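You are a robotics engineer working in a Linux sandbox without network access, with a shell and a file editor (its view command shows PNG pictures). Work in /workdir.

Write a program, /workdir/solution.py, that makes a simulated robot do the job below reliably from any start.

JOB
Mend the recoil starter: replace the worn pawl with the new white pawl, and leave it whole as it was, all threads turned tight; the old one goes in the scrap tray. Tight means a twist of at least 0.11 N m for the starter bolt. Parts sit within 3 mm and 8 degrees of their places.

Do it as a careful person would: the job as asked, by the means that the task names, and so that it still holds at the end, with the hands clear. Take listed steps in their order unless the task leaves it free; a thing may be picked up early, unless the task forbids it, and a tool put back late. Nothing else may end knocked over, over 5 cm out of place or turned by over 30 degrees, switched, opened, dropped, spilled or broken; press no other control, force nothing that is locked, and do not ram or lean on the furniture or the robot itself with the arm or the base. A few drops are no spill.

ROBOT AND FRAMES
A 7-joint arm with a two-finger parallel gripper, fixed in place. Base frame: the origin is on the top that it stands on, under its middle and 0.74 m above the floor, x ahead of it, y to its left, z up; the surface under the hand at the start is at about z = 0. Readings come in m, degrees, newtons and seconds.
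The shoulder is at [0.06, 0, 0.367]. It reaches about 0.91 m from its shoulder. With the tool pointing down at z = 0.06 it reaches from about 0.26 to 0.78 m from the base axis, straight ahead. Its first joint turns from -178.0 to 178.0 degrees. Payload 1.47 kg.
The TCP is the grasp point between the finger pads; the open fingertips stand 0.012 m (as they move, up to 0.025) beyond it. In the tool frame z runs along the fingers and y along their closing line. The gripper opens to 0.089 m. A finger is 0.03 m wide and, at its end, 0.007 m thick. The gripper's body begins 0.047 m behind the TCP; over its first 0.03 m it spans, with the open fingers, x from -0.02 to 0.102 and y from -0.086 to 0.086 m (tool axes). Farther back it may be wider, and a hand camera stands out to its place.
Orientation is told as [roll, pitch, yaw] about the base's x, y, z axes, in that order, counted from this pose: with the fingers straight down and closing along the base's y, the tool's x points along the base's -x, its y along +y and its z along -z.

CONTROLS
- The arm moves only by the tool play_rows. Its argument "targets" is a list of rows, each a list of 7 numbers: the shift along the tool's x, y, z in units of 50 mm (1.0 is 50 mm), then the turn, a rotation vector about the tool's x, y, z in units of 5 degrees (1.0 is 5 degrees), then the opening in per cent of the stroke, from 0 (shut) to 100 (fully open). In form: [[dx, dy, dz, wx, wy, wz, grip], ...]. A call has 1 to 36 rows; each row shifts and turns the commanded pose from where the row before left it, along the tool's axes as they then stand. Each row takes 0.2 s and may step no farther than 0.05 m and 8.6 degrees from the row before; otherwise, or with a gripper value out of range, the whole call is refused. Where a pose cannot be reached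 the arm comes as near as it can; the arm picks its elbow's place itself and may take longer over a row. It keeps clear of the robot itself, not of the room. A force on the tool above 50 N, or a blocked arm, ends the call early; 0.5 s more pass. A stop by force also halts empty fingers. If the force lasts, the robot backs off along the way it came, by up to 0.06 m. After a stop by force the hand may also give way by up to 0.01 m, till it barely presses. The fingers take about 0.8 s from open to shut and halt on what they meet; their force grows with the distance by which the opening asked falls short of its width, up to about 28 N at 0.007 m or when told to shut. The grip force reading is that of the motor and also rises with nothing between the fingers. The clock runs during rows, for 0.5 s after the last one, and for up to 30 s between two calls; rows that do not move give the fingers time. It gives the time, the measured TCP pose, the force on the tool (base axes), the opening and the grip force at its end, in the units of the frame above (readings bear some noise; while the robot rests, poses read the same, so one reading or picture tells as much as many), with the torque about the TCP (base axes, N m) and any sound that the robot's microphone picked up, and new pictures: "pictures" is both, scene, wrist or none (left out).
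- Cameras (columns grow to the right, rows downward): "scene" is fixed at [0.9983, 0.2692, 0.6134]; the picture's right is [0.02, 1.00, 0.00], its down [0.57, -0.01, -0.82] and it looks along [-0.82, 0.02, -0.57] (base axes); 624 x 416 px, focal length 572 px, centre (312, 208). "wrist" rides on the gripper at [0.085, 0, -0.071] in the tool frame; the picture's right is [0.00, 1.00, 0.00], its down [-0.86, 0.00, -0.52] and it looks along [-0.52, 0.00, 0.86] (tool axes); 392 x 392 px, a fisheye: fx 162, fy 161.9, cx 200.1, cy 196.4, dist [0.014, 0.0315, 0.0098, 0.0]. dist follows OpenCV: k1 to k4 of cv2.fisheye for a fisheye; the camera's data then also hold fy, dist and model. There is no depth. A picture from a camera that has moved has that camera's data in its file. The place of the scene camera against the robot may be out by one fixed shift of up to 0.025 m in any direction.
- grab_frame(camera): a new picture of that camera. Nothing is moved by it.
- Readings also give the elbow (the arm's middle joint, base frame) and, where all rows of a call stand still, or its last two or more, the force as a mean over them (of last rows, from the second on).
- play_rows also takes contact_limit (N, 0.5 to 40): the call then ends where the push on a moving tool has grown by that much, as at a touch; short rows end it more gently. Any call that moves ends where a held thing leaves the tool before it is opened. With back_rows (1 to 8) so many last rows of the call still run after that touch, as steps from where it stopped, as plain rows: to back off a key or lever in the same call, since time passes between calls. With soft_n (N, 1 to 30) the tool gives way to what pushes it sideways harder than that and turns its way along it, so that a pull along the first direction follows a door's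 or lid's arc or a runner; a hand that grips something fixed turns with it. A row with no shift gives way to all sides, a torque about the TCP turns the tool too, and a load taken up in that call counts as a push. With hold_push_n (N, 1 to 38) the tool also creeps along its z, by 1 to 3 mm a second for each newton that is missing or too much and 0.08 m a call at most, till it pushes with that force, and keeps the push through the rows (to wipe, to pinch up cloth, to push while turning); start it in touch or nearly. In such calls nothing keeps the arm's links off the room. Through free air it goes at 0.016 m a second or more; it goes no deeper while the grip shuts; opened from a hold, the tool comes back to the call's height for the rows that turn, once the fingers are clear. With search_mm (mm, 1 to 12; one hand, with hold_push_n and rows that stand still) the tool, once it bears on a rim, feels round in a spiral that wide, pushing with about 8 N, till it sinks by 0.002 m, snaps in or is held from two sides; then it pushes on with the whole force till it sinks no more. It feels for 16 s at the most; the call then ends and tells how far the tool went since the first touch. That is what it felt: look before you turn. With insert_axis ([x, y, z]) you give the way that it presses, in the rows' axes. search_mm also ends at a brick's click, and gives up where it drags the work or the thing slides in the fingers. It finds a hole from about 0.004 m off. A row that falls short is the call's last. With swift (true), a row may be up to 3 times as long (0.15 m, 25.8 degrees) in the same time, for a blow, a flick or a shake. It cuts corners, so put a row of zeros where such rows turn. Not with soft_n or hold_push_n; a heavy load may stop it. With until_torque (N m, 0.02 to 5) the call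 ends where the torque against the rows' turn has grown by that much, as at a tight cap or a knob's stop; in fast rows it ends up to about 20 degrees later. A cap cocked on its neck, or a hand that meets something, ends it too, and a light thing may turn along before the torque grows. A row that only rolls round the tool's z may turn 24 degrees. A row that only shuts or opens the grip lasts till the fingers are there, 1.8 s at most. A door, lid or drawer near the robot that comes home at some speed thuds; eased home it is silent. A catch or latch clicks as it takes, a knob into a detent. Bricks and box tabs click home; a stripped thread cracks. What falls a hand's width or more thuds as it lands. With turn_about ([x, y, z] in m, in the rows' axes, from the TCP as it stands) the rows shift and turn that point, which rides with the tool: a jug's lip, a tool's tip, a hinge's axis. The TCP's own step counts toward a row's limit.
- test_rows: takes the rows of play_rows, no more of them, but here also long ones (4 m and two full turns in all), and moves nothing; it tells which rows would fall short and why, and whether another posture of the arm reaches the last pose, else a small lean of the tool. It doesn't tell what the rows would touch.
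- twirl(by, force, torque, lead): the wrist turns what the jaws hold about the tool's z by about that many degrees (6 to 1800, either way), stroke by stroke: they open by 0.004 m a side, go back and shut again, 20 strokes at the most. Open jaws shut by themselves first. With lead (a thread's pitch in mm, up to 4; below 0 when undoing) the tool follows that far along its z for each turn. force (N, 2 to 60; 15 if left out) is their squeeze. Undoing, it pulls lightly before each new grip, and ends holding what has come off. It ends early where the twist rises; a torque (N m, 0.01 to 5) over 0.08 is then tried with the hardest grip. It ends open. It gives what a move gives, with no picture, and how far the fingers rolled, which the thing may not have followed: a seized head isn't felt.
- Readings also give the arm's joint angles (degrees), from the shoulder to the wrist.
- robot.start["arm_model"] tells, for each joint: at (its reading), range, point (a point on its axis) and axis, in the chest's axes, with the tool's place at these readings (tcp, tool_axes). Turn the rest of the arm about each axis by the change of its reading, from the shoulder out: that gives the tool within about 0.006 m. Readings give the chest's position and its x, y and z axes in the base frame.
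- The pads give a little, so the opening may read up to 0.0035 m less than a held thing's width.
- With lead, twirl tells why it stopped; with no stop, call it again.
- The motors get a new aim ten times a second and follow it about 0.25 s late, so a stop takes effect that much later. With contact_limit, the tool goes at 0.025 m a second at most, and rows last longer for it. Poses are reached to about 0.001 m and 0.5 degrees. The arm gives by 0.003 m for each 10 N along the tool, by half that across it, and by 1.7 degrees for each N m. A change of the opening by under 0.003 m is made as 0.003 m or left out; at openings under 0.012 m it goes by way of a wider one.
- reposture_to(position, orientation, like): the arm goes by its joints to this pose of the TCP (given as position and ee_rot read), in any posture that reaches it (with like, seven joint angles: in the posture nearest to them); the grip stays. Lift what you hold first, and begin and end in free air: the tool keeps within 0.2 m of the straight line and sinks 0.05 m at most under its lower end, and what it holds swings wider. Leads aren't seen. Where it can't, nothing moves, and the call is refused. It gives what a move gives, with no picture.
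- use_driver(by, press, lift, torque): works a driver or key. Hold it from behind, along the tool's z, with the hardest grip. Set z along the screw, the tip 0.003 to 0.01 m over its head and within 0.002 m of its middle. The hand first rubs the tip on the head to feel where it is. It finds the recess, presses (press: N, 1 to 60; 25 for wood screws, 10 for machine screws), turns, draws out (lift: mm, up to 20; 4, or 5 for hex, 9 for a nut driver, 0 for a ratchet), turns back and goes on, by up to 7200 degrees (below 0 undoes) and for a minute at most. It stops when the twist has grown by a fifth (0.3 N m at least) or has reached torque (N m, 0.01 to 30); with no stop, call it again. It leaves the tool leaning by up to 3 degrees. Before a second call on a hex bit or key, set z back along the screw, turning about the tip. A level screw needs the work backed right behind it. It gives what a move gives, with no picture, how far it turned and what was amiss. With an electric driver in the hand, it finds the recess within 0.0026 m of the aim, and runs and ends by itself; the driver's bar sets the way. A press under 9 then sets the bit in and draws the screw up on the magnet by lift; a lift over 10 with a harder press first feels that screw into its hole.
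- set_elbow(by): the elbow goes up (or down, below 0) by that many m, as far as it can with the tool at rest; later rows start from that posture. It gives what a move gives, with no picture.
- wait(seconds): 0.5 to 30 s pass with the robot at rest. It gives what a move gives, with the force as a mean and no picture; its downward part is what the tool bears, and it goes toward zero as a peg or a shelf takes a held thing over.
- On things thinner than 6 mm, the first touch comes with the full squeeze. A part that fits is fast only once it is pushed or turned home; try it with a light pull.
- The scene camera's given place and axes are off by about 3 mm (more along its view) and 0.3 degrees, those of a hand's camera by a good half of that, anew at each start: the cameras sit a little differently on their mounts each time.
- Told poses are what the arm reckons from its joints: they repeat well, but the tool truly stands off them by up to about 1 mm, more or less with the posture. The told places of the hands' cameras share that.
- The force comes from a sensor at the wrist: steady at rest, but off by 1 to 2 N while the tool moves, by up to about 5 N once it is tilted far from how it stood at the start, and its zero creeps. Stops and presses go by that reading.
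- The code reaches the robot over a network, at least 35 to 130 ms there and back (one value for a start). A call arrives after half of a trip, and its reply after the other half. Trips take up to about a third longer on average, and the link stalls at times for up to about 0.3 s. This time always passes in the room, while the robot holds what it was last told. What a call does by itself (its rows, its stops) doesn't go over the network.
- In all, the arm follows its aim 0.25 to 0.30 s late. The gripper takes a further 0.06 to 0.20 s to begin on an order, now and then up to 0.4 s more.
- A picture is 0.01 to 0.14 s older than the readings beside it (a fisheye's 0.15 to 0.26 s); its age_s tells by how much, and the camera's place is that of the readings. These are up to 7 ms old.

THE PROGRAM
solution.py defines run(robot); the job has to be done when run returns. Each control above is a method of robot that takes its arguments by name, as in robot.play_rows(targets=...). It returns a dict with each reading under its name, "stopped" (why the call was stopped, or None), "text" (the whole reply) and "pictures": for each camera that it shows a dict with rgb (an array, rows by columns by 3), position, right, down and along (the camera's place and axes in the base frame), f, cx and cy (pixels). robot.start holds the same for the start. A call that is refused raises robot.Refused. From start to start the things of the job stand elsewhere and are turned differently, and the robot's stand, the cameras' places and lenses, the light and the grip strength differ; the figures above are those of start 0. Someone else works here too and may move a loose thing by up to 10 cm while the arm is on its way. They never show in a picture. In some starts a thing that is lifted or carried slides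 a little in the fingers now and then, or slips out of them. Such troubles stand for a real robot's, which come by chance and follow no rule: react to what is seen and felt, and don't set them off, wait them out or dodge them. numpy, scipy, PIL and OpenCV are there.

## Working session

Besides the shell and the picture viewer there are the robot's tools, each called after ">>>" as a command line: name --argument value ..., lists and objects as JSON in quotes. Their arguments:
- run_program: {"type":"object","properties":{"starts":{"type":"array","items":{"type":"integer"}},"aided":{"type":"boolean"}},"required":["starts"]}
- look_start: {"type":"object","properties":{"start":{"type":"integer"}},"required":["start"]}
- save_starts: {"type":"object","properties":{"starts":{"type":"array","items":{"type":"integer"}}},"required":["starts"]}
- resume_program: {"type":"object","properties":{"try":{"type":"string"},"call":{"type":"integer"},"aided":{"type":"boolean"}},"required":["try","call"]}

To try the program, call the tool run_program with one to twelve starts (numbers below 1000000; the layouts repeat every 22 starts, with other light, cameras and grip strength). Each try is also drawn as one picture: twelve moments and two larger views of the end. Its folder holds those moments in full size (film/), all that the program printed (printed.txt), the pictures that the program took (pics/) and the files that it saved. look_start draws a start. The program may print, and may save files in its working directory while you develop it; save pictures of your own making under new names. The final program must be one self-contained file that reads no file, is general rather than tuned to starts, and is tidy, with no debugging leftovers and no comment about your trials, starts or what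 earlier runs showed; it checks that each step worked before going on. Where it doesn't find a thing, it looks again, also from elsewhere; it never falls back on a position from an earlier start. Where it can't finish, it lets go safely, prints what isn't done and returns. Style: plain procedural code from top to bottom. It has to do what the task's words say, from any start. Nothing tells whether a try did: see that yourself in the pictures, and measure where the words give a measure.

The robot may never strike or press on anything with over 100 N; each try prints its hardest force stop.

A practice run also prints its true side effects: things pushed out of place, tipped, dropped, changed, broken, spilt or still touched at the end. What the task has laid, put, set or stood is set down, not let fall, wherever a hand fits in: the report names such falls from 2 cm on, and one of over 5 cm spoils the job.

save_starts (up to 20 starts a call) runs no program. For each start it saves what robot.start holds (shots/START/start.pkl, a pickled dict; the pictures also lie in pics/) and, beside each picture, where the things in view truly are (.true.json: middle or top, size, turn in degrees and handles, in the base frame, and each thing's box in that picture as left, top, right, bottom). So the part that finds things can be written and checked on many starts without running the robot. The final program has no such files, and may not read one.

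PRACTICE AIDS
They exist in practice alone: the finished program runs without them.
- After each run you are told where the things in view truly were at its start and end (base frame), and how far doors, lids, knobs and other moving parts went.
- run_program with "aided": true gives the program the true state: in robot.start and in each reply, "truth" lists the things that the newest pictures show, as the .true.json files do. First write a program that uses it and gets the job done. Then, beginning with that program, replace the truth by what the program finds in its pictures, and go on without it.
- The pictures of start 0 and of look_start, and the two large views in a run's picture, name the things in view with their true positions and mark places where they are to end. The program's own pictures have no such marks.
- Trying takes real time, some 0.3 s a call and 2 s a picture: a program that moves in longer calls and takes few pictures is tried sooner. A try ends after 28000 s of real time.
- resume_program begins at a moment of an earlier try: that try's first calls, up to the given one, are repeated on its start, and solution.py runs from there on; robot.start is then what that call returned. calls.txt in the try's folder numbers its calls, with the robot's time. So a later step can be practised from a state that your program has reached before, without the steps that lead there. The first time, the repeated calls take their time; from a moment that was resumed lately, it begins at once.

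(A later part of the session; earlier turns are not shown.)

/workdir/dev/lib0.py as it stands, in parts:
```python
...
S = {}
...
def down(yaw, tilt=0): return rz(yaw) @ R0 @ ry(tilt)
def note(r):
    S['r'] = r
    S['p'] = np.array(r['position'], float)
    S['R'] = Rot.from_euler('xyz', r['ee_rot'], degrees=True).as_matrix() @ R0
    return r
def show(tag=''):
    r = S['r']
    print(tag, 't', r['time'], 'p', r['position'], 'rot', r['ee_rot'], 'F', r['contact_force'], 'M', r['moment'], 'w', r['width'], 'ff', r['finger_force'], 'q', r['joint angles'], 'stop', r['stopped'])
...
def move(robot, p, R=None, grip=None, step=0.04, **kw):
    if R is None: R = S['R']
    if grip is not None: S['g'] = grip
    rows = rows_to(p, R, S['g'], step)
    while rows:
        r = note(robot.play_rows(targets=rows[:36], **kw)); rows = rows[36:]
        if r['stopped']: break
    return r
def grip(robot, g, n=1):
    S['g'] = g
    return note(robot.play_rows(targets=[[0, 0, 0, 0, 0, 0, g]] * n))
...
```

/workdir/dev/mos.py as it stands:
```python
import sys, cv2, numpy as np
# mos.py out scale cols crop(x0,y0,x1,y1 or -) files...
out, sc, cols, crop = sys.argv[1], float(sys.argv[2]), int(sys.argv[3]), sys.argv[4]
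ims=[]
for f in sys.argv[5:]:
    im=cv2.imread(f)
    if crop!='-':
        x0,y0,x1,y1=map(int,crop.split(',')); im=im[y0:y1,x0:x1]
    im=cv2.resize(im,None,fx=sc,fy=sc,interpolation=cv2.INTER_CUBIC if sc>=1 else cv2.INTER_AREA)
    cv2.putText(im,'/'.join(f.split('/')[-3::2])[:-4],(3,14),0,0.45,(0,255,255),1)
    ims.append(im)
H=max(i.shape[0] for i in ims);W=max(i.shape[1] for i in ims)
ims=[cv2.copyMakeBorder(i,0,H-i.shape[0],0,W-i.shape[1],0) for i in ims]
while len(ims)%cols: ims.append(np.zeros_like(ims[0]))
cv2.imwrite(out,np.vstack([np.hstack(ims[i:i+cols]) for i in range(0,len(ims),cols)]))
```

View /workdir/pics/a.png

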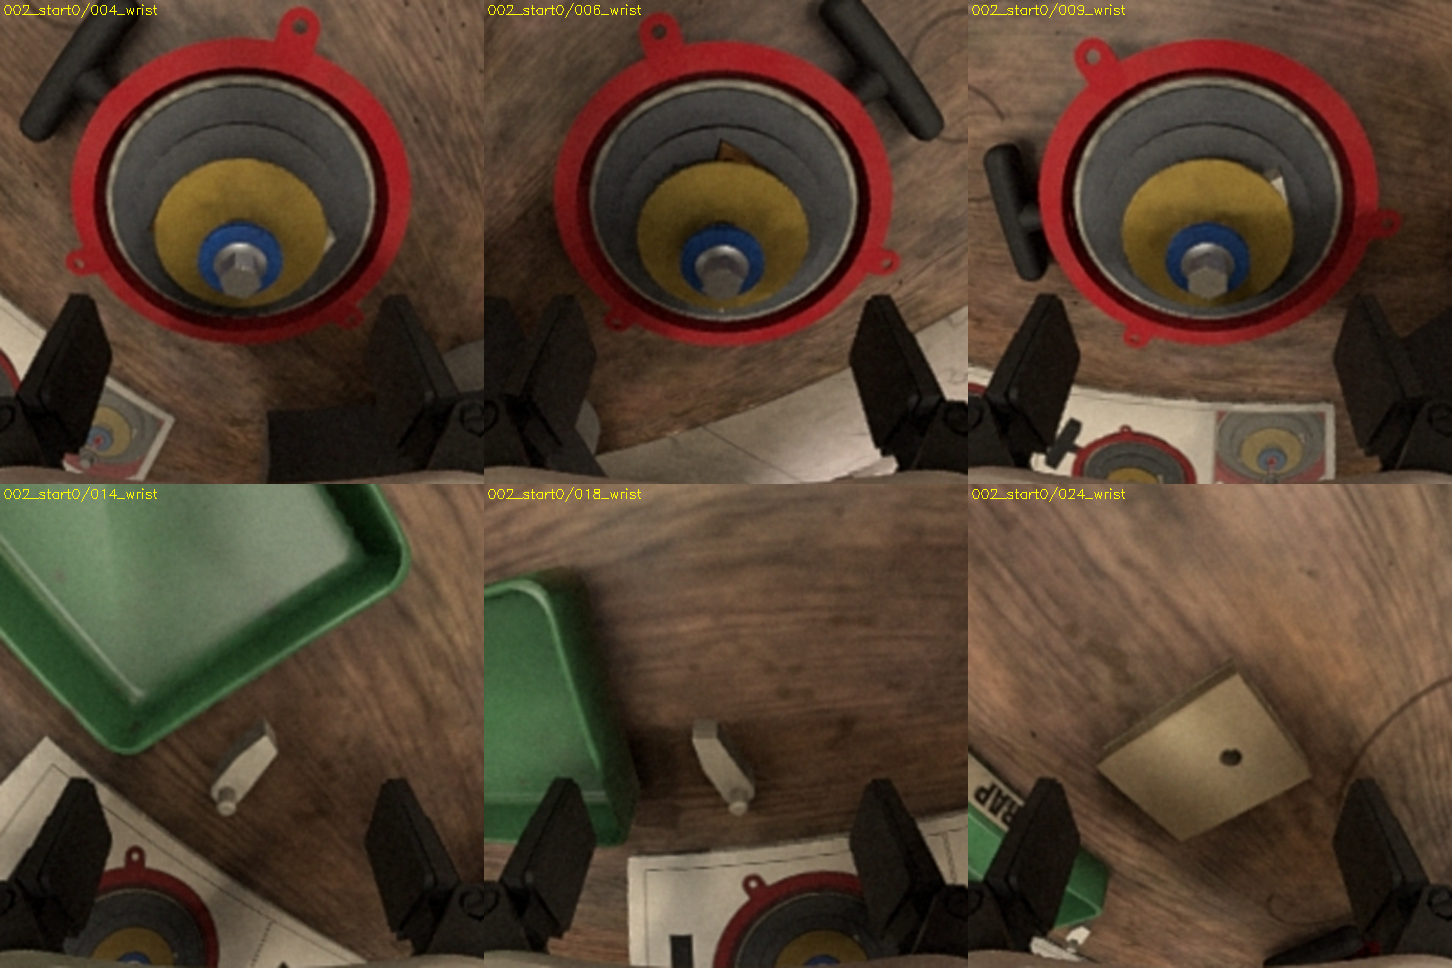

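View /workdir/pics/b.png

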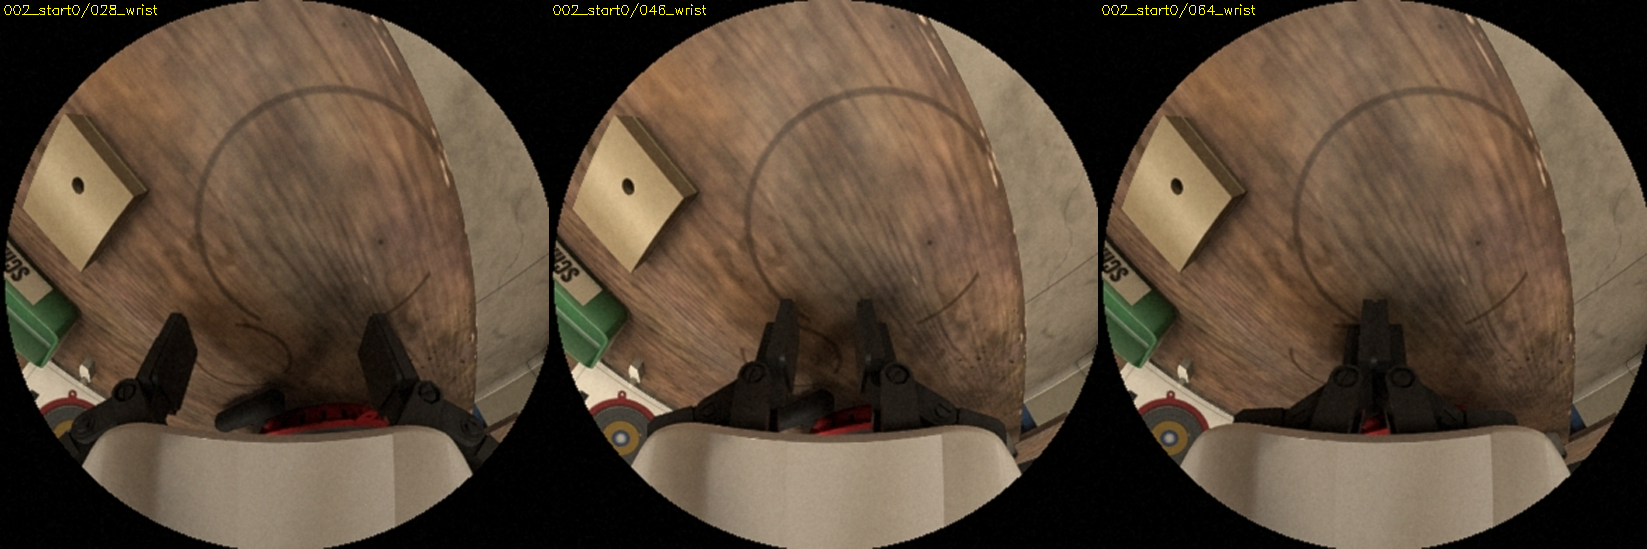

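```bash
cd /workdir; cat >> dev/lib0.py <<'E'
def tip(w): return float(np.interp(w, [0, .008, .018, .031, .045, .067, .089], [.0245, .025, .0254, .0249, .0237, .0197, .0122]))
def pct(w): return float(w / 0.089 * 100)
def tr(robot, *names):
    r = robot.grab_frame(camera='wrist'); 
    for t in r['truth']:
        if not names or any(n in t['name'] for n in names): print('    T', t['name'], t.get('centre'), t['yaw'], t.get('tilt'), t.get('foot_top_z'))
    return r
def extra(r):
    L = r['text'].split('\n')
    print('    |', ' | '.join(l for l in L if l.split(':')[0] not in ('time','position','ee_rot','contact_force','moment','width','finger_force','joint angles','elbow','chest position','chest axes')))
E
cat > dev/e2.py <<'E'
def run(robot):
    note(robot.start); S['g'] = 100
    b = np.array([0.238, 0.231, 0.0])
    r = note(robot.reposture_to(position=[0.3, 0.28, 0.25], orientation=[0, 0, 180], like=[40, 0, 0, 110, 0, 66, 40])); show('rep')
    R = down(225)
    move(robot, b + [0, 0, 0.12], R, grip=pct(0.035)); show('above')
    move(robot, b + [0, 0, 0.091], R, step=0.01, contact_limit=5); show('at')
    move(robot, b + [0, 0, 0.091], R); show('at')
    tr(robot, 'bolt', 'starter')
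    grip(robot, 0); show('shut')
    for i in range(6):
        r = note(robot.twirl(by=-360, force=20, lead=-1.25)); show('twirl'); extra(r)
        tr(robot, 'bolt', 'recoil', 'washer', 'plate')
        if r['finger_force'] > 5 and r['width'] > 0.005: break
    move(robot, S['p'] + [0, 0, 0.04], step=0.005); show('up')
    tr(robot)
    robot.grab_frame(camera='scene')
E
cat dev/lib0.py dev/e2.py > solution.py
```

```text
(no output)
```

>>> run_program --starts '[0]' --aided true

```text
start 0: the program ran to its end; ended at 222 s after 21 calls; force stops 0; side effects: st bolt is still touched; picture: runs/003_start0/film.png
truly, at the start (base frame, m): recoil starter middle [0.244, 0.237, 0.031], turned 45.0 degrees; white pawl middle [0.332, 0.476, 0.011], turned 60.0 degrees; guide plate middle [0.238, 0.231, 0.051], turned 45.0 degrees; brake washer middle [0.238, 0.231, 0.059], turned 45.0 degrees; starter bolt middle [0.238, 0.231, 0.057], turned 45.0 degrees; worn pawl middle [0.25, 0.26, 0.032], turned 45.0 degrees; scrap top [0.435, 0.513, 0.004], turned 36.0 degrees; pawl block middle [0.492, 0.382, 0.008], turned 36.0 degrees; scrap tray middle [0.435, 0.513, 0.015], turned 36.0 degrees; starter leaflet middle [0.118, 0.499, 0.133], turned 38.0 degrees
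truly, at the end (base frame, m): recoil starter middle [0.24, 0.23, 0.068], turned 61.0 degrees; white pawl middle [0.332, 0.476, 0.011], turned 60.0 degrees; guide plate middle [0.236, 0.224, 0.088], turned 61.0 degrees; brake washer middle [0.237, 0.224, 0.097], turned 61.0 degrees; starter bolt middle [0.237, 0.224, 0.102], turned 35.0 degrees; worn pawl middle [0.239, 0.254, 0.068], turned 61.0 degrees; scrap top [0.435, 0.513, 0.004], turned 36.0 degrees; starter leaflet middle [0.118, 0.499, 0.133], turned 38.0 degrees; pawl block middle [0.492, 0.382, 0.008], turned 36.0 degrees; scrap tray middle [0.435, 0.513, 0.015], turned 36.0 degrees
T recoil starter [0.242, 0.234, 0.031] 54.0 0 [0.0, 0.061]
    T guide plate [0.237, 0.228, 0.051] 54.0 0 [0.044, 0.057]
    T brake washer [0.237, 0.228, 0.06] 54.0 0 [0.057, 0.062]
    T starter bolt [0.237, 0.228, 0.061] 44.0 0 [0.044, 0.078]
twirl t 149.3 p [0.2376, 0.227, 0.0959] rot [0.3, 0.6, -135.0] F [0.2, 0.4, 0.1] M [-0.05, 0.04, 0.01] w 0.0247 ff 0.2 q [28.5, 1.3, 22.7, 166.0, -4.3, 12.3, 10.4] stop None
    | mean force: [0.1, 0.19, 0.07] | fingers rolled: -360.0 | strokes: 4
    T recoil starter [0.242, 0.235, 0.031] 60.0 0 [0.0, 0.061]
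    T guide plate [0.238, 0.228, 0.051] 60.0 0 [0.044, 0.057]
    T brake washer [0.238, 0.228, 0.06] 60.0 0 [0.057, 0.062]
    T starter bolt [0.238, 0.228, 0.062] 43.0 0 [0.045, 0.079]
twirl t 184.3 p [0.2378, 0.2269, 0.0977] rot [0.6, 0.6, -134.9] F [-0.1, -0.1, 0.0] M [0.0, -0.01, 0.01] w 0.0247 ff 0.1 q [26.5, 0.8, 24.8, 166.0, -4.5, 12.8, 10.5] stop None
    | mean force: [-0.16, -0.25, 0.11] | fingers rolled: -360.0 | strokes: 4
    T recoil starter [0.242, 0.233, 0.031] 63.0 0 [0.0, 0.061]
    T guide plate [0.238, 0.226, 0.051] 62.0 0 [0.044, 0.057]
    T brake washer [0.238, 0.226, 0.06] 62.0 0 [0.057, 0.062]
    T starter bolt [0.238, 0.226, 0.063] 40.0 0 [0.046, 0.08]
twirl t 218.8 p [0.2372, 0.2256, 0.0991] rot [0.7, 0.8, -134.8] F [0.1, 0.0, 0.0] M [0.01, 0.01, 0.01] w 0.0247 ff 0.0 q [25.2, 0.1, 26.3, 166.5, -3.5, 12.8, 9.8] stop None
    | mean force: [0.0, -0.1, 0.02] | fingers rolled: -360.0 | strokes: 4
    T recoil starter [0.241, 0.232, 0.031] 63.0 0 [0.0, 0.061]
    T guide plate [0.237, 0.225, 0.051] 63.0 0 [0.044, 0.057]
    T brake washer [0.237, 0.225, 0.06] 63.0 0 [0.057, 0.062]
    T starter bolt [0.237, 0.225, 0.064] 37.0 0 [0.047, 0.081]
up t 221.3 p [0.2378, 0.2255, 0.1389] rot [0.7, 0.8, -134.8] F [0.0, 0.1, -6.2] M [-0.02, 0.0, 0.01] w 0.016 ff 27.6 q [30.0, -11.9, 25.1, 166.3, 10.3, 24.1, -0.1] stop None
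    T recoil starter [0.24, 0.23, 0.068] 61.0 4 [0.029, 0.106]
    T white pawl [0.332, 0.476, 0.011] 60.0 180 [0.0, 0.022]
    T guide plate [0.236, 0.224, 0.088] 61.0 4 [0.079, 0.098]
    T brake washer [0.237, 0.224, 0.097] 61.0 4 [0.093, 0.101]
    T starter bolt [0.237, 0.224, 0.102] 35.0 4 [0.084, 0.12]
    T worn pawl [0.239, 0.254, 0.068] 61.0 4 [0.057, 0.08]
    T scrap None 36.0 None None
    T starter leaflet [0.118, 0.499, 0.133] 38.0 0 [0.0, 0.265]
    T pawl block [0.492, 0.382, 0.008] 36.0 0 [0.0, 0.016]
    T scrap tray [0.435, 0.513, 0.015] 36.0 0 [0.0, 0.03]
```

```bash
cd /workdir; head -30 runs/003_start0/printed.txt | cut -c1-260; cat runs/003_start0/calls.txt | cut -c1-200
```

```text
rep t 4.4 p [0.2998, 0.2795, 0.25] rot [0.0, -0.1, 180.0] F [0.0, 0.0, 0.2] M [0.0, 0.0, 0.01] w 0.0889 ff 0.1 q [41.4, -13.4, 7.8, 144.5, 2.5, 48.8, 47.4] stop None
above t 6.4 p [0.2382, 0.2317, 0.12] rot [0.1, -0.3, -135.0] F [0.1, 0.0, -0.2] M [0.01, 0.02, 0.01] w 0.0353 ff 0.1 q [47.1, -4.6, 5.7, 164.8, 1.2, 20.1, 6.7] stop None
at t 8.2 p [0.238, 0.2305, 0.0902] rot [0.1, 0.3, -135.2] F [0.1, 0.0, 0.0] M [0.0, 0.02, 0.01] w 0.0353 ff 0.1 q [46.4, 3.3, 5.4, 165.1, -2.3, 11.3, 9.3] stop None
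at t 9.0 p [0.2386, 0.2313, 0.0915] rot [-0.3, 0.0, -134.7] F [0.0, -0.2, 0.1] M [0.03, 0.01, 0.01] w 0.0353 ff 0.0 q [46.0, 3.1, 6.0, 164.8, -0.3, 12.1, 6.9] stop None
    T recoil starter [0.244, 0.237, 0.031] 45.0 0 [0.0, 0.061]
    T starter bolt [0.238, 0.231, 0.057] 45.0 0 [0.04, 0.074]
    T starter leaflet [0.118, 0.499, 0.133] 38.0 0 [0.0, 0.265]
shut t 10.2 p [0.2386, 0.2312, 0.0916] rot [-0.2, 0.0, -134.7] F [-0.1, -0.8, 0.1] M [0.01, -0.01, 0.01] w 0.016 ff 28.1 q [46.0, 3.1, 6.0, 164.8, -0.4, 12.1, 7.1] stop None
twirl t 44.4 p [0.2384, 0.2303, 0.0924] rot [-0.1, -0.2, -135.0] F [0.0, 0.0, 0.0] M [0.0, 0.01, 0.0] w 0.0247 ff 0.0 q [36.8, 2.9, 14.6, 164.8, -2.7, 12.6, 9.0] stop None
    | mean force: [-0.08, -0.04, 0.03] | fingers rolled: -360.0 | strokes: 4
    T recoil starter [0.244, 0.236, 0.031] 46.0 0 [0.0, 0.061]
    T guide plate [0.238, 0.23, 0.051] 46.0 0 [0.044, 0.057]
    T brake washer [0.238, 0.23, 0.06] 46.0 0 [0.057, 0.062]
    T starter bolt [0.238, 0.23, 0.058] 45.0 0 [0.041, 0.075]
twirl t 79.1 p [0.2382, 0.2291, 0.0933] rot [-0.1, 0.1, -135.1] F [-0.1, 0.3, -0.1] M [-0.04, -0.01, 0.01] w 0.0247 ff 0.0 q [32.5, 2.5, 18.6, 165.2, -3.4, 12.4, 9.6] stop None
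    | mean force: [-0.13, 0.22, -0.09] | fingers rolled: -360.0 | strokes: 4
    T recoil starter [0.243, 0.235, 0.031] 50.0 0 [0.0, 0.061]
    T guide plate [0.238, 0.229, 0.051] 50.0 0 [0.044, 0.057]
    T brake washer [0.238, 0.229, 0.06] 50.0 0 [0.057, 0.062]
    T starter bolt [0.238, 0.229, 0.059] 44.0 0 [0.042, 0.076]
twirl t 114.2 p [0.2381, 0.2282, 0.0943] rot [-0.1, 0.5, -135.3] F [0.0, 0.1, -0.2] M [-0.01, 0.0, 0.0] w 0.0247 ff 0.1 q [29.6, 2.0, 21.6, 165.7, -3.5, 12.0, 9.8] stop None
    | mean force: [0.04, 0.0, -0.08] | fingers rolled: -360.0 | strokes: 4
    T recoil starter [0.242, 0.234, 0.031] 54.0 0 [0.0, 0.061]
    T guide plate [0.237, 0.228, 0.051] 54.0 0 [0.044, 0.057]
    T brake washer [0.237, 0.228, 0.06] 54.0 0 [0.057, 0.062]
    T starter bolt [0.237, 0.228, 0.061] 44.0 0 [0.044, 0.078]
twirl t 149.3 p [0.2376, 0.227, 0.0959] rot [0.3, 0.6, -135.0] F [0.2, 0.4, 0.1] M [-0.05, 0.04, 0.01] w 0.0247 ff 0.2 q [28.5, 1.3, 22.7, 166.0, -4.3, 12.3, 10.4] stop None
    | mean force: [0.1, 0.19, 0.07] | fingers rolled: -360.0 | strokes: 4
    T recoil starter [0.242, 0.235, 0.031] 60.0 0 [0.0, 0.061]
    T guide plate [0.238, 0.228, 0.051] 60.0 0 [0.044, 0.057]
1 4.4 s reposture_to
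2 6.4 s play_rows
3 8.2 s play_rows
4 9.0 s play_rows
5 9.0 s grab_frame
6 10.2 s play_rows
7 44.4 s twirl
8 44.5 s grab_frame
9 79.1 s twirl
10 79.2 s grab_frame
11 114.2 s twirl
12 114.3 s grab_frame
13 149.3 s twirl
14 149.4 s grab_frame
15 184.3 s twirl
16 184.4 s grab_frame
17 218.8 s twirl
18 218.9 s grab_frame
19 221.3 s play_rows
20 221.4 s grab_frame
21 221.5 s grab_frame
```

```bash
cd /workdir; cat >> dev/lib0.py <<'E'
def roll(robot, deg, dz=0.0, **kw):
    n = int(np.ceil(abs(deg) / 20))
    return note(robot.play_rows(targets=[[0, 0, dz / n / 0.05, 0, 0, deg / n / 5, S['g']]] * n, **kw))
def shift(robot, d, n=1, **kw):
    d = S['R'].T @ np.array(d, float)
    return note(robot.play_rows(targets=[[*map(float, d / n / 0.05), 0, 0, 0, S['g']]] * n, **kw))
def short(tag=''):
    r = S['r']
    print(tag, r['time'], r['position'], r['ee_rot'], 'F', r['contact_force'], 'Mz', r['moment'][2], 'w', r['width'], r['finger_force'], 'q', r['joint angles'][0], r['joint angles'][2], r['joint angles'][6], (r['stopped'] or '')[:70])
E
cat > dev/e3.py <<'E'
def run(robot):
    note(robot.start); S['g'] = pct(0.035)
    show('start')
    roll(robot, 120); short('wind')
    for i in range(16):
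        grip(robot, 0); short('shut')
        roll(robot, -240); short('turned')
        if i >= 8:
            shift(robot, [0, 0, 0.002]); short('pull')
            if S['r']['contact_force'][2] > -1.5:
                shift(robot, [0, 0, 0.002]); short('pull2')
                break
            shift(robot, [0, 0, -0.002])
        tr(robot, 'bolt', 'recoil')
        grip(robot, pct(0.028))
        roll(robot, 240, dz=-0.00083)
    tr(robot, 'bolt', 'recoil')
    shift(robot, [0, 0, 0.04], n=10); short('up')
    tr(robot, 'bolt', 'recoil')
    robot.grab_frame(camera='scene')
E
cat dev/lib0.py dev/e3.py > solution.py
```

```text
(no output)
```

>>> resume_program --try "003_start0" --call 4 --aided true

```text
start 0: the program ran to its end; ended at 100 s after 56 calls; force stops 0; side effects: st bolt is still touched; picture: runs/004_start0/film.png
truly, at the start (base frame, m): recoil starter middle [0.244, 0.237, 0.031], turned 45.0 degrees; white pawl middle [0.332, 0.476, 0.011], turned 60.0 degrees; guide plate middle [0.238, 0.231, 0.051], turned 45.0 degrees; brake washer middle [0.238, 0.231, 0.059], turned 45.0 degrees; starter bolt middle [0.238, 0.231, 0.057], turned 45.0 degrees; worn pawl middle [0.25, 0.26, 0.032], turned 45.0 degrees; scrap top [0.435, 0.513, 0.004], turned 36.0 degrees; pawl block middle [0.492, 0.382, 0.008], turned 36.0 degrees; scrap tray middle [0.435, 0.513, 0.015], turned 36.0 degrees; starter leaflet middle [0.118, 0.499, 0.133], turned 38.0 degrees
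truly, at the end (base frame, m): recoil starter middle [0.244, 0.237, 0.031], turned 48.0 degrees; white pawl middle [0.332, 0.476, 0.011], turned 60.0 degrees; guide plate middle [0.239, 0.231, 0.051], turned 48.0 degrees; brake washer middle [0.239, 0.231, 0.06], turned 48.0 degrees; starter bolt middle [0.238, 0.232, 0.108], turned -71.0 degrees; worn pawl middle [0.249, 0.261, 0.032], turned 48.0 degrees; scrap top [0.435, 0.513, 0.004], turned 36.0 degrees; starter leaflet middle [0.118, 0.499, 0.133], turned 38.0 degrees; pawl block middle [0.492, 0.382, 0.008], turned 36.0 degrees; scrap tray middle [0.435, 0.513, 0.015], turned 36.0 degrees
9.1 -111.2 
    T recoil starter [0.244, 0.237, 0.031] 48.0 0 [0.0, 0.061]
    T starter bolt [0.238, 0.231, 0.061] 167.0 0 [0.044, 0.078]
shut 55.6 [0.2385, 0.2312, 0.0978] [0.0, -0.1, 105.2] F [-0.4, -0.4, 0.2] Mz 0.01 w 0.016 28.2 q 33.6 18.3 128.1 
turned 58.8 [0.2388, 0.2312, 0.0986] [-0.1, 0.2, -14.7] F [-1.6, -1.7, 4.6] Mz -0.01 w 0.016 27.8 q 22.5 29.1 -111.7 
    T recoil starter [0.244, 0.237, 0.031] 48.0 0 [0.0, 0.061]
    T starter bolt [0.239, 0.231, 0.062] 47.0 0 [0.045, 0.079]
shut 64.7 [0.2384, 0.2311, 0.0987] [-0.1, 0.1, 105.2] F [0.2, 0.5, 0.1] Mz 0.0 w 0.016 27.7 q 31.5 20.4 128.9 
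turned 67.7 [0.2384, 0.2312, 0.0994] [-0.2, 0.1, -14.5] F [-0.8, -1.8, 4.7] Mz -0.01 w 0.016 27.7 q 23.6 28.2 -111.8 
    T recoil starter [0.244, 0.237, 0.031] 48.0 0 [0.0, 0.061]
    T starter bolt [0.238, 0.231, 0.063] -72.0 0 [0.046, 0.08]
shut 73.6 [0.2383, 0.231, 0.0998] [0.0, -0.1, 105.4] F [-0.1, 0.2, 0.0] Mz 0.0 w 0.016 28.2 q 30.1 21.9 127.5 
turned 76.7 [0.2379, 0.2313, 0.1004] [0.0, -0.1, -14.6] F [-1.2, -1.2, 4.4] Mz -0.02 w 0.016 28.2 q 24.9 27.2 -111.9 
    T recoil starter [0.244, 0.237, 0.031] 48.0 0 [0.0, 0.061]
    T starter bolt [0.238, 0.231, 0.064] 169.0 0 [0.047, 0.081]
shut 82.6 [0.238, 0.2312, 0.1006] [-0.1, 0.1, 105.3] F [-0.2, 0.1, 0.0] Mz 0.0 w 0.016 27.8 q 28.6 23.5 128.2 
turned 85.7 [0.2381, 0.2311, 0.1018] [-0.2, 0.1, -14.5] F [-1.2, -0.9, 4.2] Mz -0.01 w 0.016 28.2 q 26.0 26.2 -113.0 
pull 86.5 [0.2379, 0.2309, 0.1018] [-0.1, 0.1, -14.7] F [0.6, 0.7, -3.2] Mz 0.02 w 0.016 28.1 q 26.0 26.2 -113.0 
    T recoil starter [0.244, 0.237, 0.031] 48.0 0 [0.0, 0.061]
    T starter bolt [0.238, 0.231, 0.064] 49.0 0 [0.047, 0.081]
shut 92.8 [0.2385, 0.2318, 0.1019] [0.1, 0.0, 105.2] F [-0.6, -0.2, 0.0] Mz -0.01 w 0.016 28.0 q 27.3 25.0 127.2 
turned 95.8 [0.2384, 0.2317, 0.1019] [0.1, 0.0, -14.7] F [0.1, -0.4, 0.4] Mz 0.0 w 0.016 27.9 q 25.6 26.7 -112.7 
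pull 96.6 [0.2383, 0.2317, 0.1039] [0.1, 0.0, -14.9] F [0.1, -0.1, -0.1] Mz 0.0 w 0.016 28.0 q 25.7 26.8 -113.3 
pull2 97.4 [0.2383, 0.2317, 0.1059] [0.1, 0.0, -14.8] F [0.0, -0.1, -0.3] Mz 0.0 w 0.016 28.2 q 25.9 26.9 -114.0 
    T recoil starter [0.244, 0.237, 0.031] 48.0 0 [0.0, 0.061]
    T starter bolt [0.238, 0.232, 0.068] -71.0 0 [0.051, 0.085]
up 100.1 [0.2385, 0.2317, 0.1458] [0.1, 0.0, -14.9] F [0.2, -0.1, -0.3] Mz -0.01 w 0.016 27.6 q 29.7 25.4 -121.0 
    T recoil starter [0.244, 0.237, 0.031] 48.0 0 [0.0, 0.061]
    T starter bolt [0.238, 0.232, 0.108] -71.0 0 [0.091, 0.125]
```

```bash
cd /workdir; head -16 runs/004_start0/printed.txt | cut -c1-200; ls runs/004_start0/pics | tail -8; P=runs/004_start0/pics; F=$(ls $P/*wrist.png | tail -1); G=$(ls $P/*scene.png | tail -1); python3 dev/mos.py pics/a.png 4 2 120,140,290,310 $F; python3 dev/mos.py pics/b.png 4 2 200,130,370,300 $G; python3 - <<'E'
import cv2,numpy as np
cv2.imwrite('pics/a.png',np.hstack([cv2.imread('pics/a.png')[:,:680],cv2.imread('pics/b.png')[:,:680]]))
E
```

```text
start t 9.0 p [0.2386, 0.2313, 0.0916] rot [-0.3, 0.0, -134.7] F [0.0, -0.2, 0.1] M [0.03, 0.01, 0.01] w 0.0353 ff 0.1 q [46.0, 3.1, 6.0, 164.8, -0.3, 12.1, 6.9] stop None
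wind 10.8 [0.2384, 0.2317, 0.0916] [0.0, -0.3, 105.0] F [0.2, 0.1, -0.2] Mz 0.0 w 0.0353 0.0 q 54.7 -2.1 126.1 
shut 11.9 [0.2381, 0.2315, 0.0915] [0.1, -0.2, 105.0] F [0.1, -0.3, 0.0] Mz 0.01 w 0.016 27.5 q 54.7 -2.1 126.0 
turned 15.0 [0.2388, 0.232, 0.0924] [0.1, 0.1, -14.6] F [-0.5, -1.7, 4.5] Mz -0.01 w 0.016 27.3 q 30.2 20.8 -109.6 
    T recoil starter [0.244, 0.238, 0.031] 47.0 0 [0.0, 0.061]
    T starter bolt [0.238, 0.232, 0.058] -74.0 0 [0.041, 0.075]
shut 20.7 [0.2378, 0.2311, 0.0928] [0.0, 0.0, 105.1] F [-0.5, -0.1, 0.4] Mz 0.01 w 0.016 27.8 q 48.2 4.0 128.0 
turned 23.7 [0.2371, 0.2313, 0.0936] [-0.1, 0.1, -14.6] F [-3.6, -0.5, 6.9] Mz 0.0 w 0.016 28.0 q 26.2 25.0 -109.4 
    T recoil starter [0.244, 0.237, 0.031] 48.0 0 [0.0, 0.061]
    T starter bolt [0.238, 0.231, 0.059] 166.0 0 [0.042, 0.076]
shut 29.4 [0.2386, 0.2318, 0.0941] [0.0, -0.1, 105.4] F [0.4, 0.0, 0.1] Mz 0.0 w 0.016 28.1 q 43.0 8.9 127.9 
turned 32.4 [0.2389, 0.2314, 0.0948] [0.0, -0.2, -14.4] F [1.6, -2.0, 3.6] Mz -0.02 w 0.016 28.5 q 23.8 27.1 -108.9 
    T recoil starter [0.244, 0.238, 0.031] 48.0 0 [0.0, 0.061]
    T starter bolt [0.239, 0.232, 0.059] 47.0 0 [0.042, 0.076]
shut 37.9 [0.2387, 0.2314, 0.0951] [-0.1, -0.2, 105.2] F [0.1, -0.2, 0.3] Mz -0.01 w 0.016 28.3 q 39.1 12.7 128.4 
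turned 40.9 [0.2384, 0.2319, 0.0958] [0.0, 0.3, -14.6] F [-0.6, -1.2, 4.3] Mz 0.01 w 0.016 28.3 q 22.2 29.0 -111.0 
063_wrist.json
063_wrist.png
072_wrist.json
072_wrist.png
074_wrist.json
074_wrist.png
075_scene.json
075_scene.png
```

View /workdir/pics/a.png

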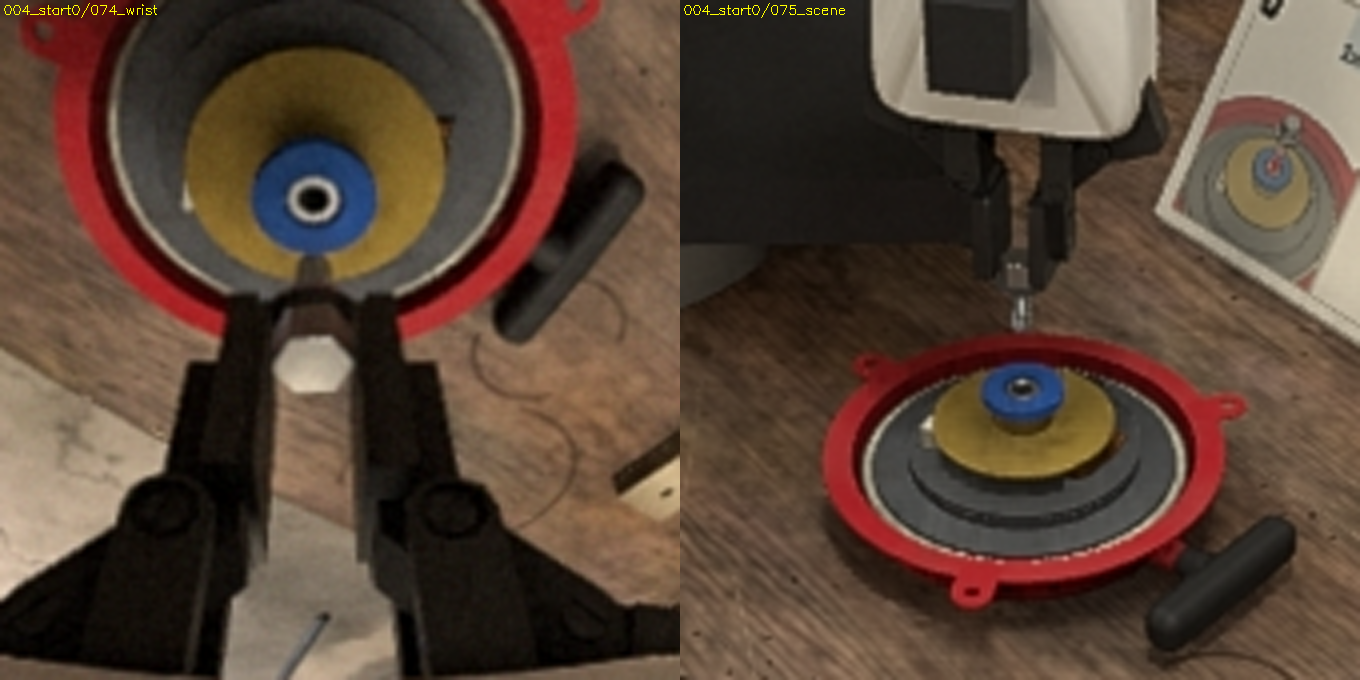

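```bash
cd /workdir; cat > dev/viz.py <<'E'
import numpy as np, cv2, json
def load(f):
    f=f.replace('.png','')
    c=json.load(open(f+'.json')); c={k:(np.array(v) if isinstance(v,list) else v) for k,v in c.items()}
    c['rgb']=cv2.imread(f+'.png')[:,:,::-1].copy(); return c
def project(c,P):
    A=np.array([c['right'],c['down'],c['along']]); q=(np.asarray(P)-c['position'])@A.T
    if 'dist' in c:
        r=np.hypot(q[...,0],q[...,1])+1e-12; t=np.arctan2(r,q[...,2]); k=c['dist']; t2=t*t
        d=t*(1+t2*(k[0]+t2*(k[1]+t2*(k[2]+t2*k[3]))))/r
        return np.stack([c['f']*d*q[...,0]+c['cx'],c['fy']*d*q[...,1]+c['cy']],-1)
    return np.stack([c['f']*q[...,0]/q[...,2]+c['cx'],c['f']*q[...,1]/q[...,2]+c['cy']],-1)
def plane(c,o,ex,ey,half,res):
    n=int(round(half/res)); g=np.arange(-n,n+1)*res
    P=np.asarray(o)+g[None,:,None]*np.asarray(ex)-g[:,None,None]*np.asarray(ey)
    uv=project(c,P).astype(np.float32)
    return cv2.remap(c['rgb'],uv[...,0],uv[...,1],cv2.INTER_CUBIC)
def ortho(c,o,yaw,half,res,grid=0.005):
    a=np.radians(yaw); im=plane(c,o,[np.cos(a),np.sin(a),0],[-np.sin(a),np.cos(a),0],half,res)
    return gridded(im,res,grid)
def gridded(im,res,grid):
    im=im[:,:,::-1].copy(); n=im.shape[0]//2
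    if grid:
        k=int(n*res/grid)
        for i in range(-k,k+1):
            for j in range(-k,k+1):
                cv2.circle(im,(n+int(round(i*grid/res)),n+int(round(j*grid/res))),2 if i==0 or j==0 else 1,(255,255,0) if (i,j)!=(0,0) else (0,0,255),-1)
    return im
def tile(ims,cols):
    H=max(i.shape[0] for i in ims);W=max(i.shape[1] for i in ims)
    ims=[cv2.copyMakeBorder(i,0,H-i.shape[0],0,W-i.shape[1],0) for i in ims]
    while len(ims)%cols: ims.append(np.zeros_like(ims[0]))
    return np.vstack([np.hstack(ims[i:i+cols]) for i in range(0,len(ims),cols)])
E
cat > dev/v1.py <<'E'
from viz import *
P='runs/002_start0/pics/'
ims=[ortho(load(P+'024_wrist'),[0.492,0.382,0.016],36,0.04,0.0002),
ortho(load(P+'014_wrist'),[0.332,0.476,0.012],60,0.025,0.000125),
ortho(load(P+'018_wrist'),[0.332,0.476,0.012],60,0.025,0.000125),
ortho(load('runs/004_start0/pics/074_wrist'),[0.2387,0.231,0.062],48,0.025,0.000125),
ortho(load('runs/004_start0/pics/074_wrist'),[0.2387,0.231,0.047],48,0.05,0.00025),
ortho(load(P+'004_wrist'),[0.238,0.231,0.030],45,0.14,0.0007,0.01),
]
cv2.imwrite('pics/a.png',tile(ims,3))
E
PYTHONPATH=dev python3 dev/v1.py
```

```text
Traceback (most recent call last):
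  File "/workdir/dev/v1.py", line 1, in <module>
    from viz import *
  File "/workdir/dev/viz.py", line 1, in <module>
    import numpy as np, cv2, json
ModuleNotFoundError: No module named 'cv2'
```

View /workdir/pics/a.png

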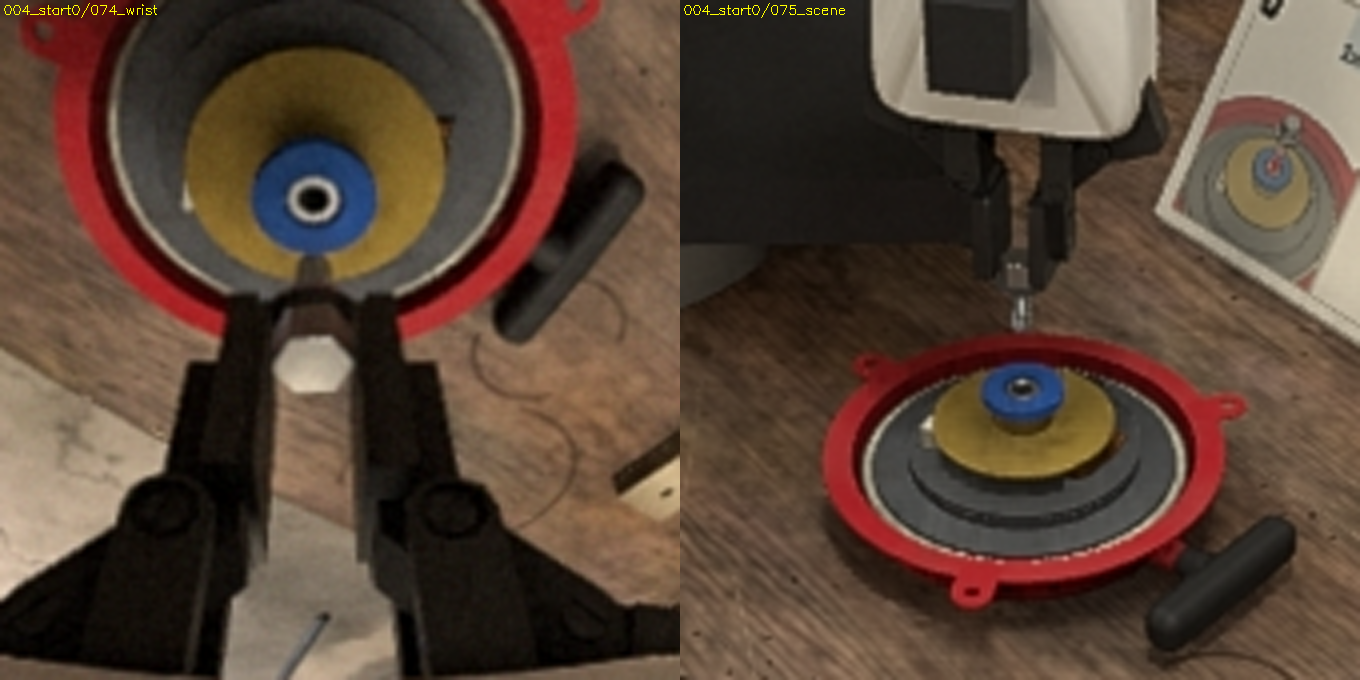

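```bash
cd /workdir; echo $PYTHONPATH; python3 dev/v1.py
```

```text
(no output)
```

View /workdir/pics/a.png

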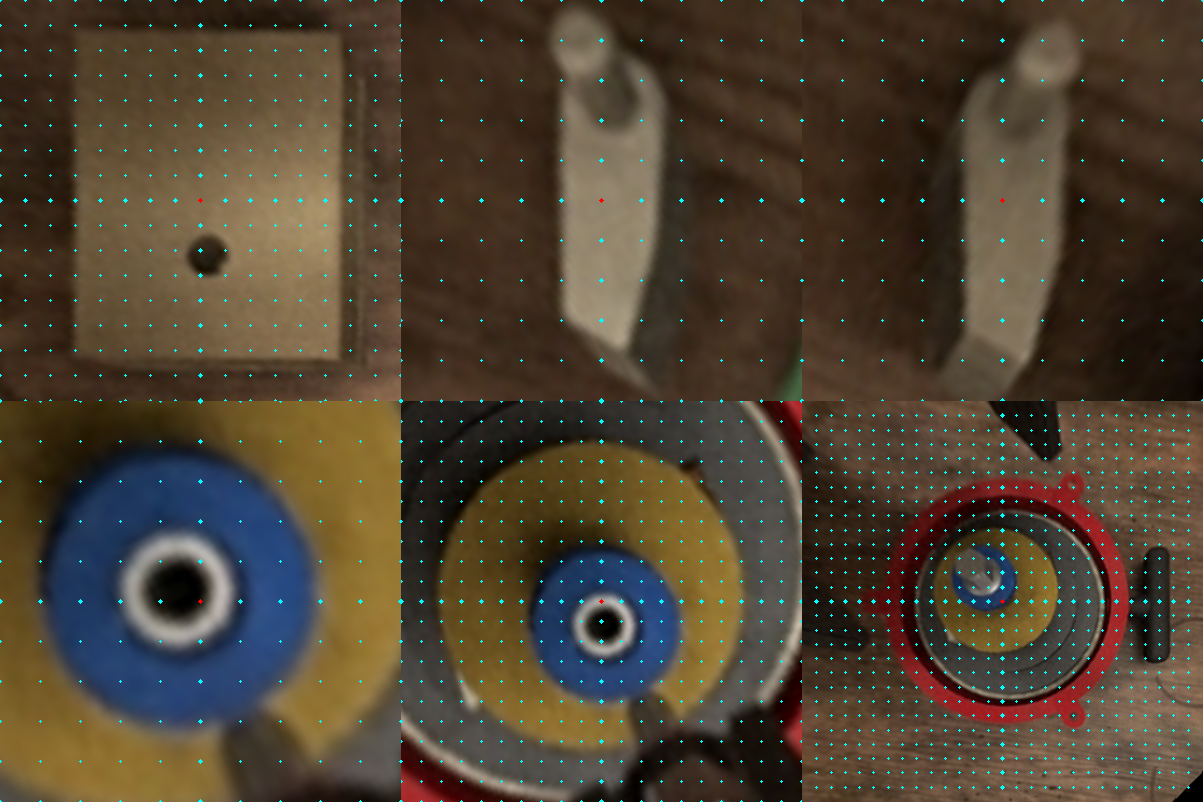

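```bash
cd /workdir; tail -6 runs/004_start0/calls.txt; cat >> dev/lib0.py <<'E'
def exact(robot, p, R=None, grip=None, tol=0.0003, n=4, **kw):
    for i in range(n):
        move(robot, p, R, grip, **kw)
        if R is None: R = S['R']
        e = np.linalg.norm(S['p'] - p)
        if e < tol: break
    print('   exact', i + 1, np.round((S['p'] - p) * 1000, 1))
E
cat > dev/e4.py <<'E'
def run(robot):
    note(robot.start); S['g'] = 0
    short('start')
    b = np.array([0.2385, 0.2314, 0])
    R = down(216)
    move(robot, b + [0, 0, 0.146], R)
    h = np.array([0.4991, 0.3723, 0])
    move(robot, h + [0, 0, 0.146], R)
    exact(robot, h + [0, 0, 0.016 + 0.0548 + 0.003], R); short('over')
    tr(robot, 'bolt', 'block')
    r = note(robot.play_rows(targets=[[0, 0, 0, 0, 0, 0, 0]] * 10, hold_push_n=5, search_mm=3)); short('search'); extra(r)
    tr(robot, 'bolt', 'block')
    grip(robot, pct(0.03)); short('open')
    tr(robot, 'bolt', 'block')
    move(robot, S['p'] + [0, 0, 0.05])
    tr(robot, 'bolt', 'block')
    robot.grab_frame(camera='scene')
E
cat dev/lib0.py dev/e4.py > solution.py
```

```text
55 96.6 s play_rows
56 97.4 s play_rows
57 97.5 s grab_frame
58 100.1 s play_rows
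59 100.2 s grab_frame
60 100.3 s grab_frame
```

>>> resume_program --try "004_start0" --call 58 --aided true

```text
start 0: the program ran to its end; ended at 132 s after 14 calls; force stops 0; side effects: none; picture: runs/005_start0/film.png
truly, at the start (base frame, m): recoil starter middle [0.244, 0.237, 0.031], turned 45.0 degrees; white pawl middle [0.332, 0.476, 0.011], turned 60.0 degrees; guide plate middle [0.238, 0.231, 0.051], turned 45.0 degrees; brake washer middle [0.238, 0.231, 0.059], turned 45.0 degrees; starter bolt middle [0.238, 0.231, 0.057], turned 45.0 degrees; worn pawl middle [0.25, 0.26, 0.032], turned 45.0 degrees; scrap top [0.435, 0.513, 0.004], turned 36.0 degrees; pawl block middle [0.492, 0.382, 0.008], turned 36.0 degrees; scrap tray middle [0.435, 0.513, 0.015], turned 36.0 degrees; starter leaflet middle [0.118, 0.499, 0.133], turned 38.0 degrees
truly, at the end (base frame, m): recoil starter middle [0.244, 0.237, 0.031], turned 48.0 degrees; white pawl middle [0.332, 0.476, 0.011], turned 60.0 degrees; guide plate middle [0.239, 0.231, 0.051], turned 48.0 degrees; brake washer middle [0.239, 0.231, 0.06], turned 48.0 degrees; starter bolt middle [0.499, 0.367, 0.022], turned -175.0 degrees; worn pawl middle [0.249, 0.261, 0.032], turned 48.0 degrees; scrap top [0.435, 0.513, 0.004], turned 36.0 degrees; pawl block middle [0.492, 0.377, 0.008], turned 36.0 degrees; scrap tray middle [0.435, 0.513, 0.015], turned 36.0 degrees; starter leaflet middle [0.118, 0.499, 0.133], turned 38.0 degrees
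start 100.1 [0.2386, 0.2317, 0.146] [0.1, 0.0, -14.9] F [0.2, -0.1, -0.3] Mz -0.01 w 0.016 28.4 q 29.7 25.4 -121.0 
   exact 4 [ 0.4 -0.2 -1.1]
over 110.0 [0.4995, 0.3721, 0.0727] [0.2, 0.4, -143.8] F [0.2, 0.3, -0.3] Mz -0.01 w 0.016 27.7 q 14.4 29.1 25.0 
    T starter bolt [0.5, 0.372, 0.035] 160.0 0 [0.018, 0.052]
    T pawl block [0.492, 0.382, 0.008] 36.0 0 [0.0, 0.016]
search 128.5 [0.5005, 0.3689, 0.0565] [0.4, 0.4, -144.6] F [1.5, 0.5, 3.9] Mz 0.0 w 0.0141 28.0 q 16.1 26.5 25.5 
    | mean force: [-0.12, -0.19, 4.43] | joints allow a turn about the tool's z of: [200.0, -220.0] | the tool went since the first touch: [-0.0002, -0.0038, -0.0029]
    T starter bolt [0.5, 0.368, 0.022] -175.0 3 [0.004, 0.04]
    T pawl block [0.492, 0.378, 0.008] 36.0 0 [0.0, 0.016]
open 130.2 [0.5002, 0.3687, 0.0564] [0.4, 0.4, -144.6] F [0.2, 0.0, 0.1] Mz 0.01 w 0.03 0.0 q 16.1 26.5 25.5 
    T starter bolt [0.499, 0.367, 0.022] -175.0 0 [0.005, 0.039]
    T pawl block [0.492, 0.377, 0.008] 36.0 0 [0.0, 0.016]
    T starter bolt [0.499, 0.367, 0.022] -175.0 0 [0.005, 0.039]
    T pawl block [0.492, 0.377, 0.008] 36.0 0 [0.0, 0.016]
```

```bash
cd /workdir; cat > dev/e5.py <<'E'
def run(robot):
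    note(robot.start); S['g'] = 30
    p0 = S['p'].copy(); c = np.zeros(3)
    def go(d, n=1, extra=0, **kw):
        nonlocal c
        dd = S['R'].T @ (np.array(d, float) / 1000)
        note(robot.play_rows(targets=[[*map(float, dd / n / 0.05), 0, 0, 0, S['g']]] * n + [[0, 0, 0, 0, 0, 0, S['g']]] * extra, **kw))
        c = c + d
        print(d, n, extra, kw, 'err', np.round((S['p'] - p0) * 1000 - c, 1), S['r']['ee_rot'], S['r']['time'])
    for i in range(3): go([0, 0, 0])
    for i in range(5): go([0.2, 0, 0])
    for i in range(4): go([0, 0.5, 0])
    for i in range(4): go([0, 0, 1])
    for i in range(4): go([-2, 0, 0])
    for i in range(3): go([5, 0, 0]); go([-5, 0, 0])
    for i in range(3): go([0, 0, 20]); go([0, 0, -20])
    for i in range(2): go([0, 0, 20], 10); go([0, 0, -20], 10)
    for i in range(2): go([0, 0, 20], 2, 5); go([0, 0, -20], 2, 5)
    for i in range(2): go([0, 0, 20], 4, contact_limit=5); go([0, 0, -20], 4, contact_limit=5)
    for i in range(3): go([0, 0, 0])
    S['g'] = 10; go([0, 0, 0]); S['g'] = 30; go([0, 0, 0])
E
cat dev/lib0.py dev/e5.py > solution.py; tail -4 runs/005_start0/calls.txt
```

```text
69 130.3 s grab_frame
70 131.3 s play_rows
71 131.4 s grab_frame
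72 131.5 s grab_frame
```

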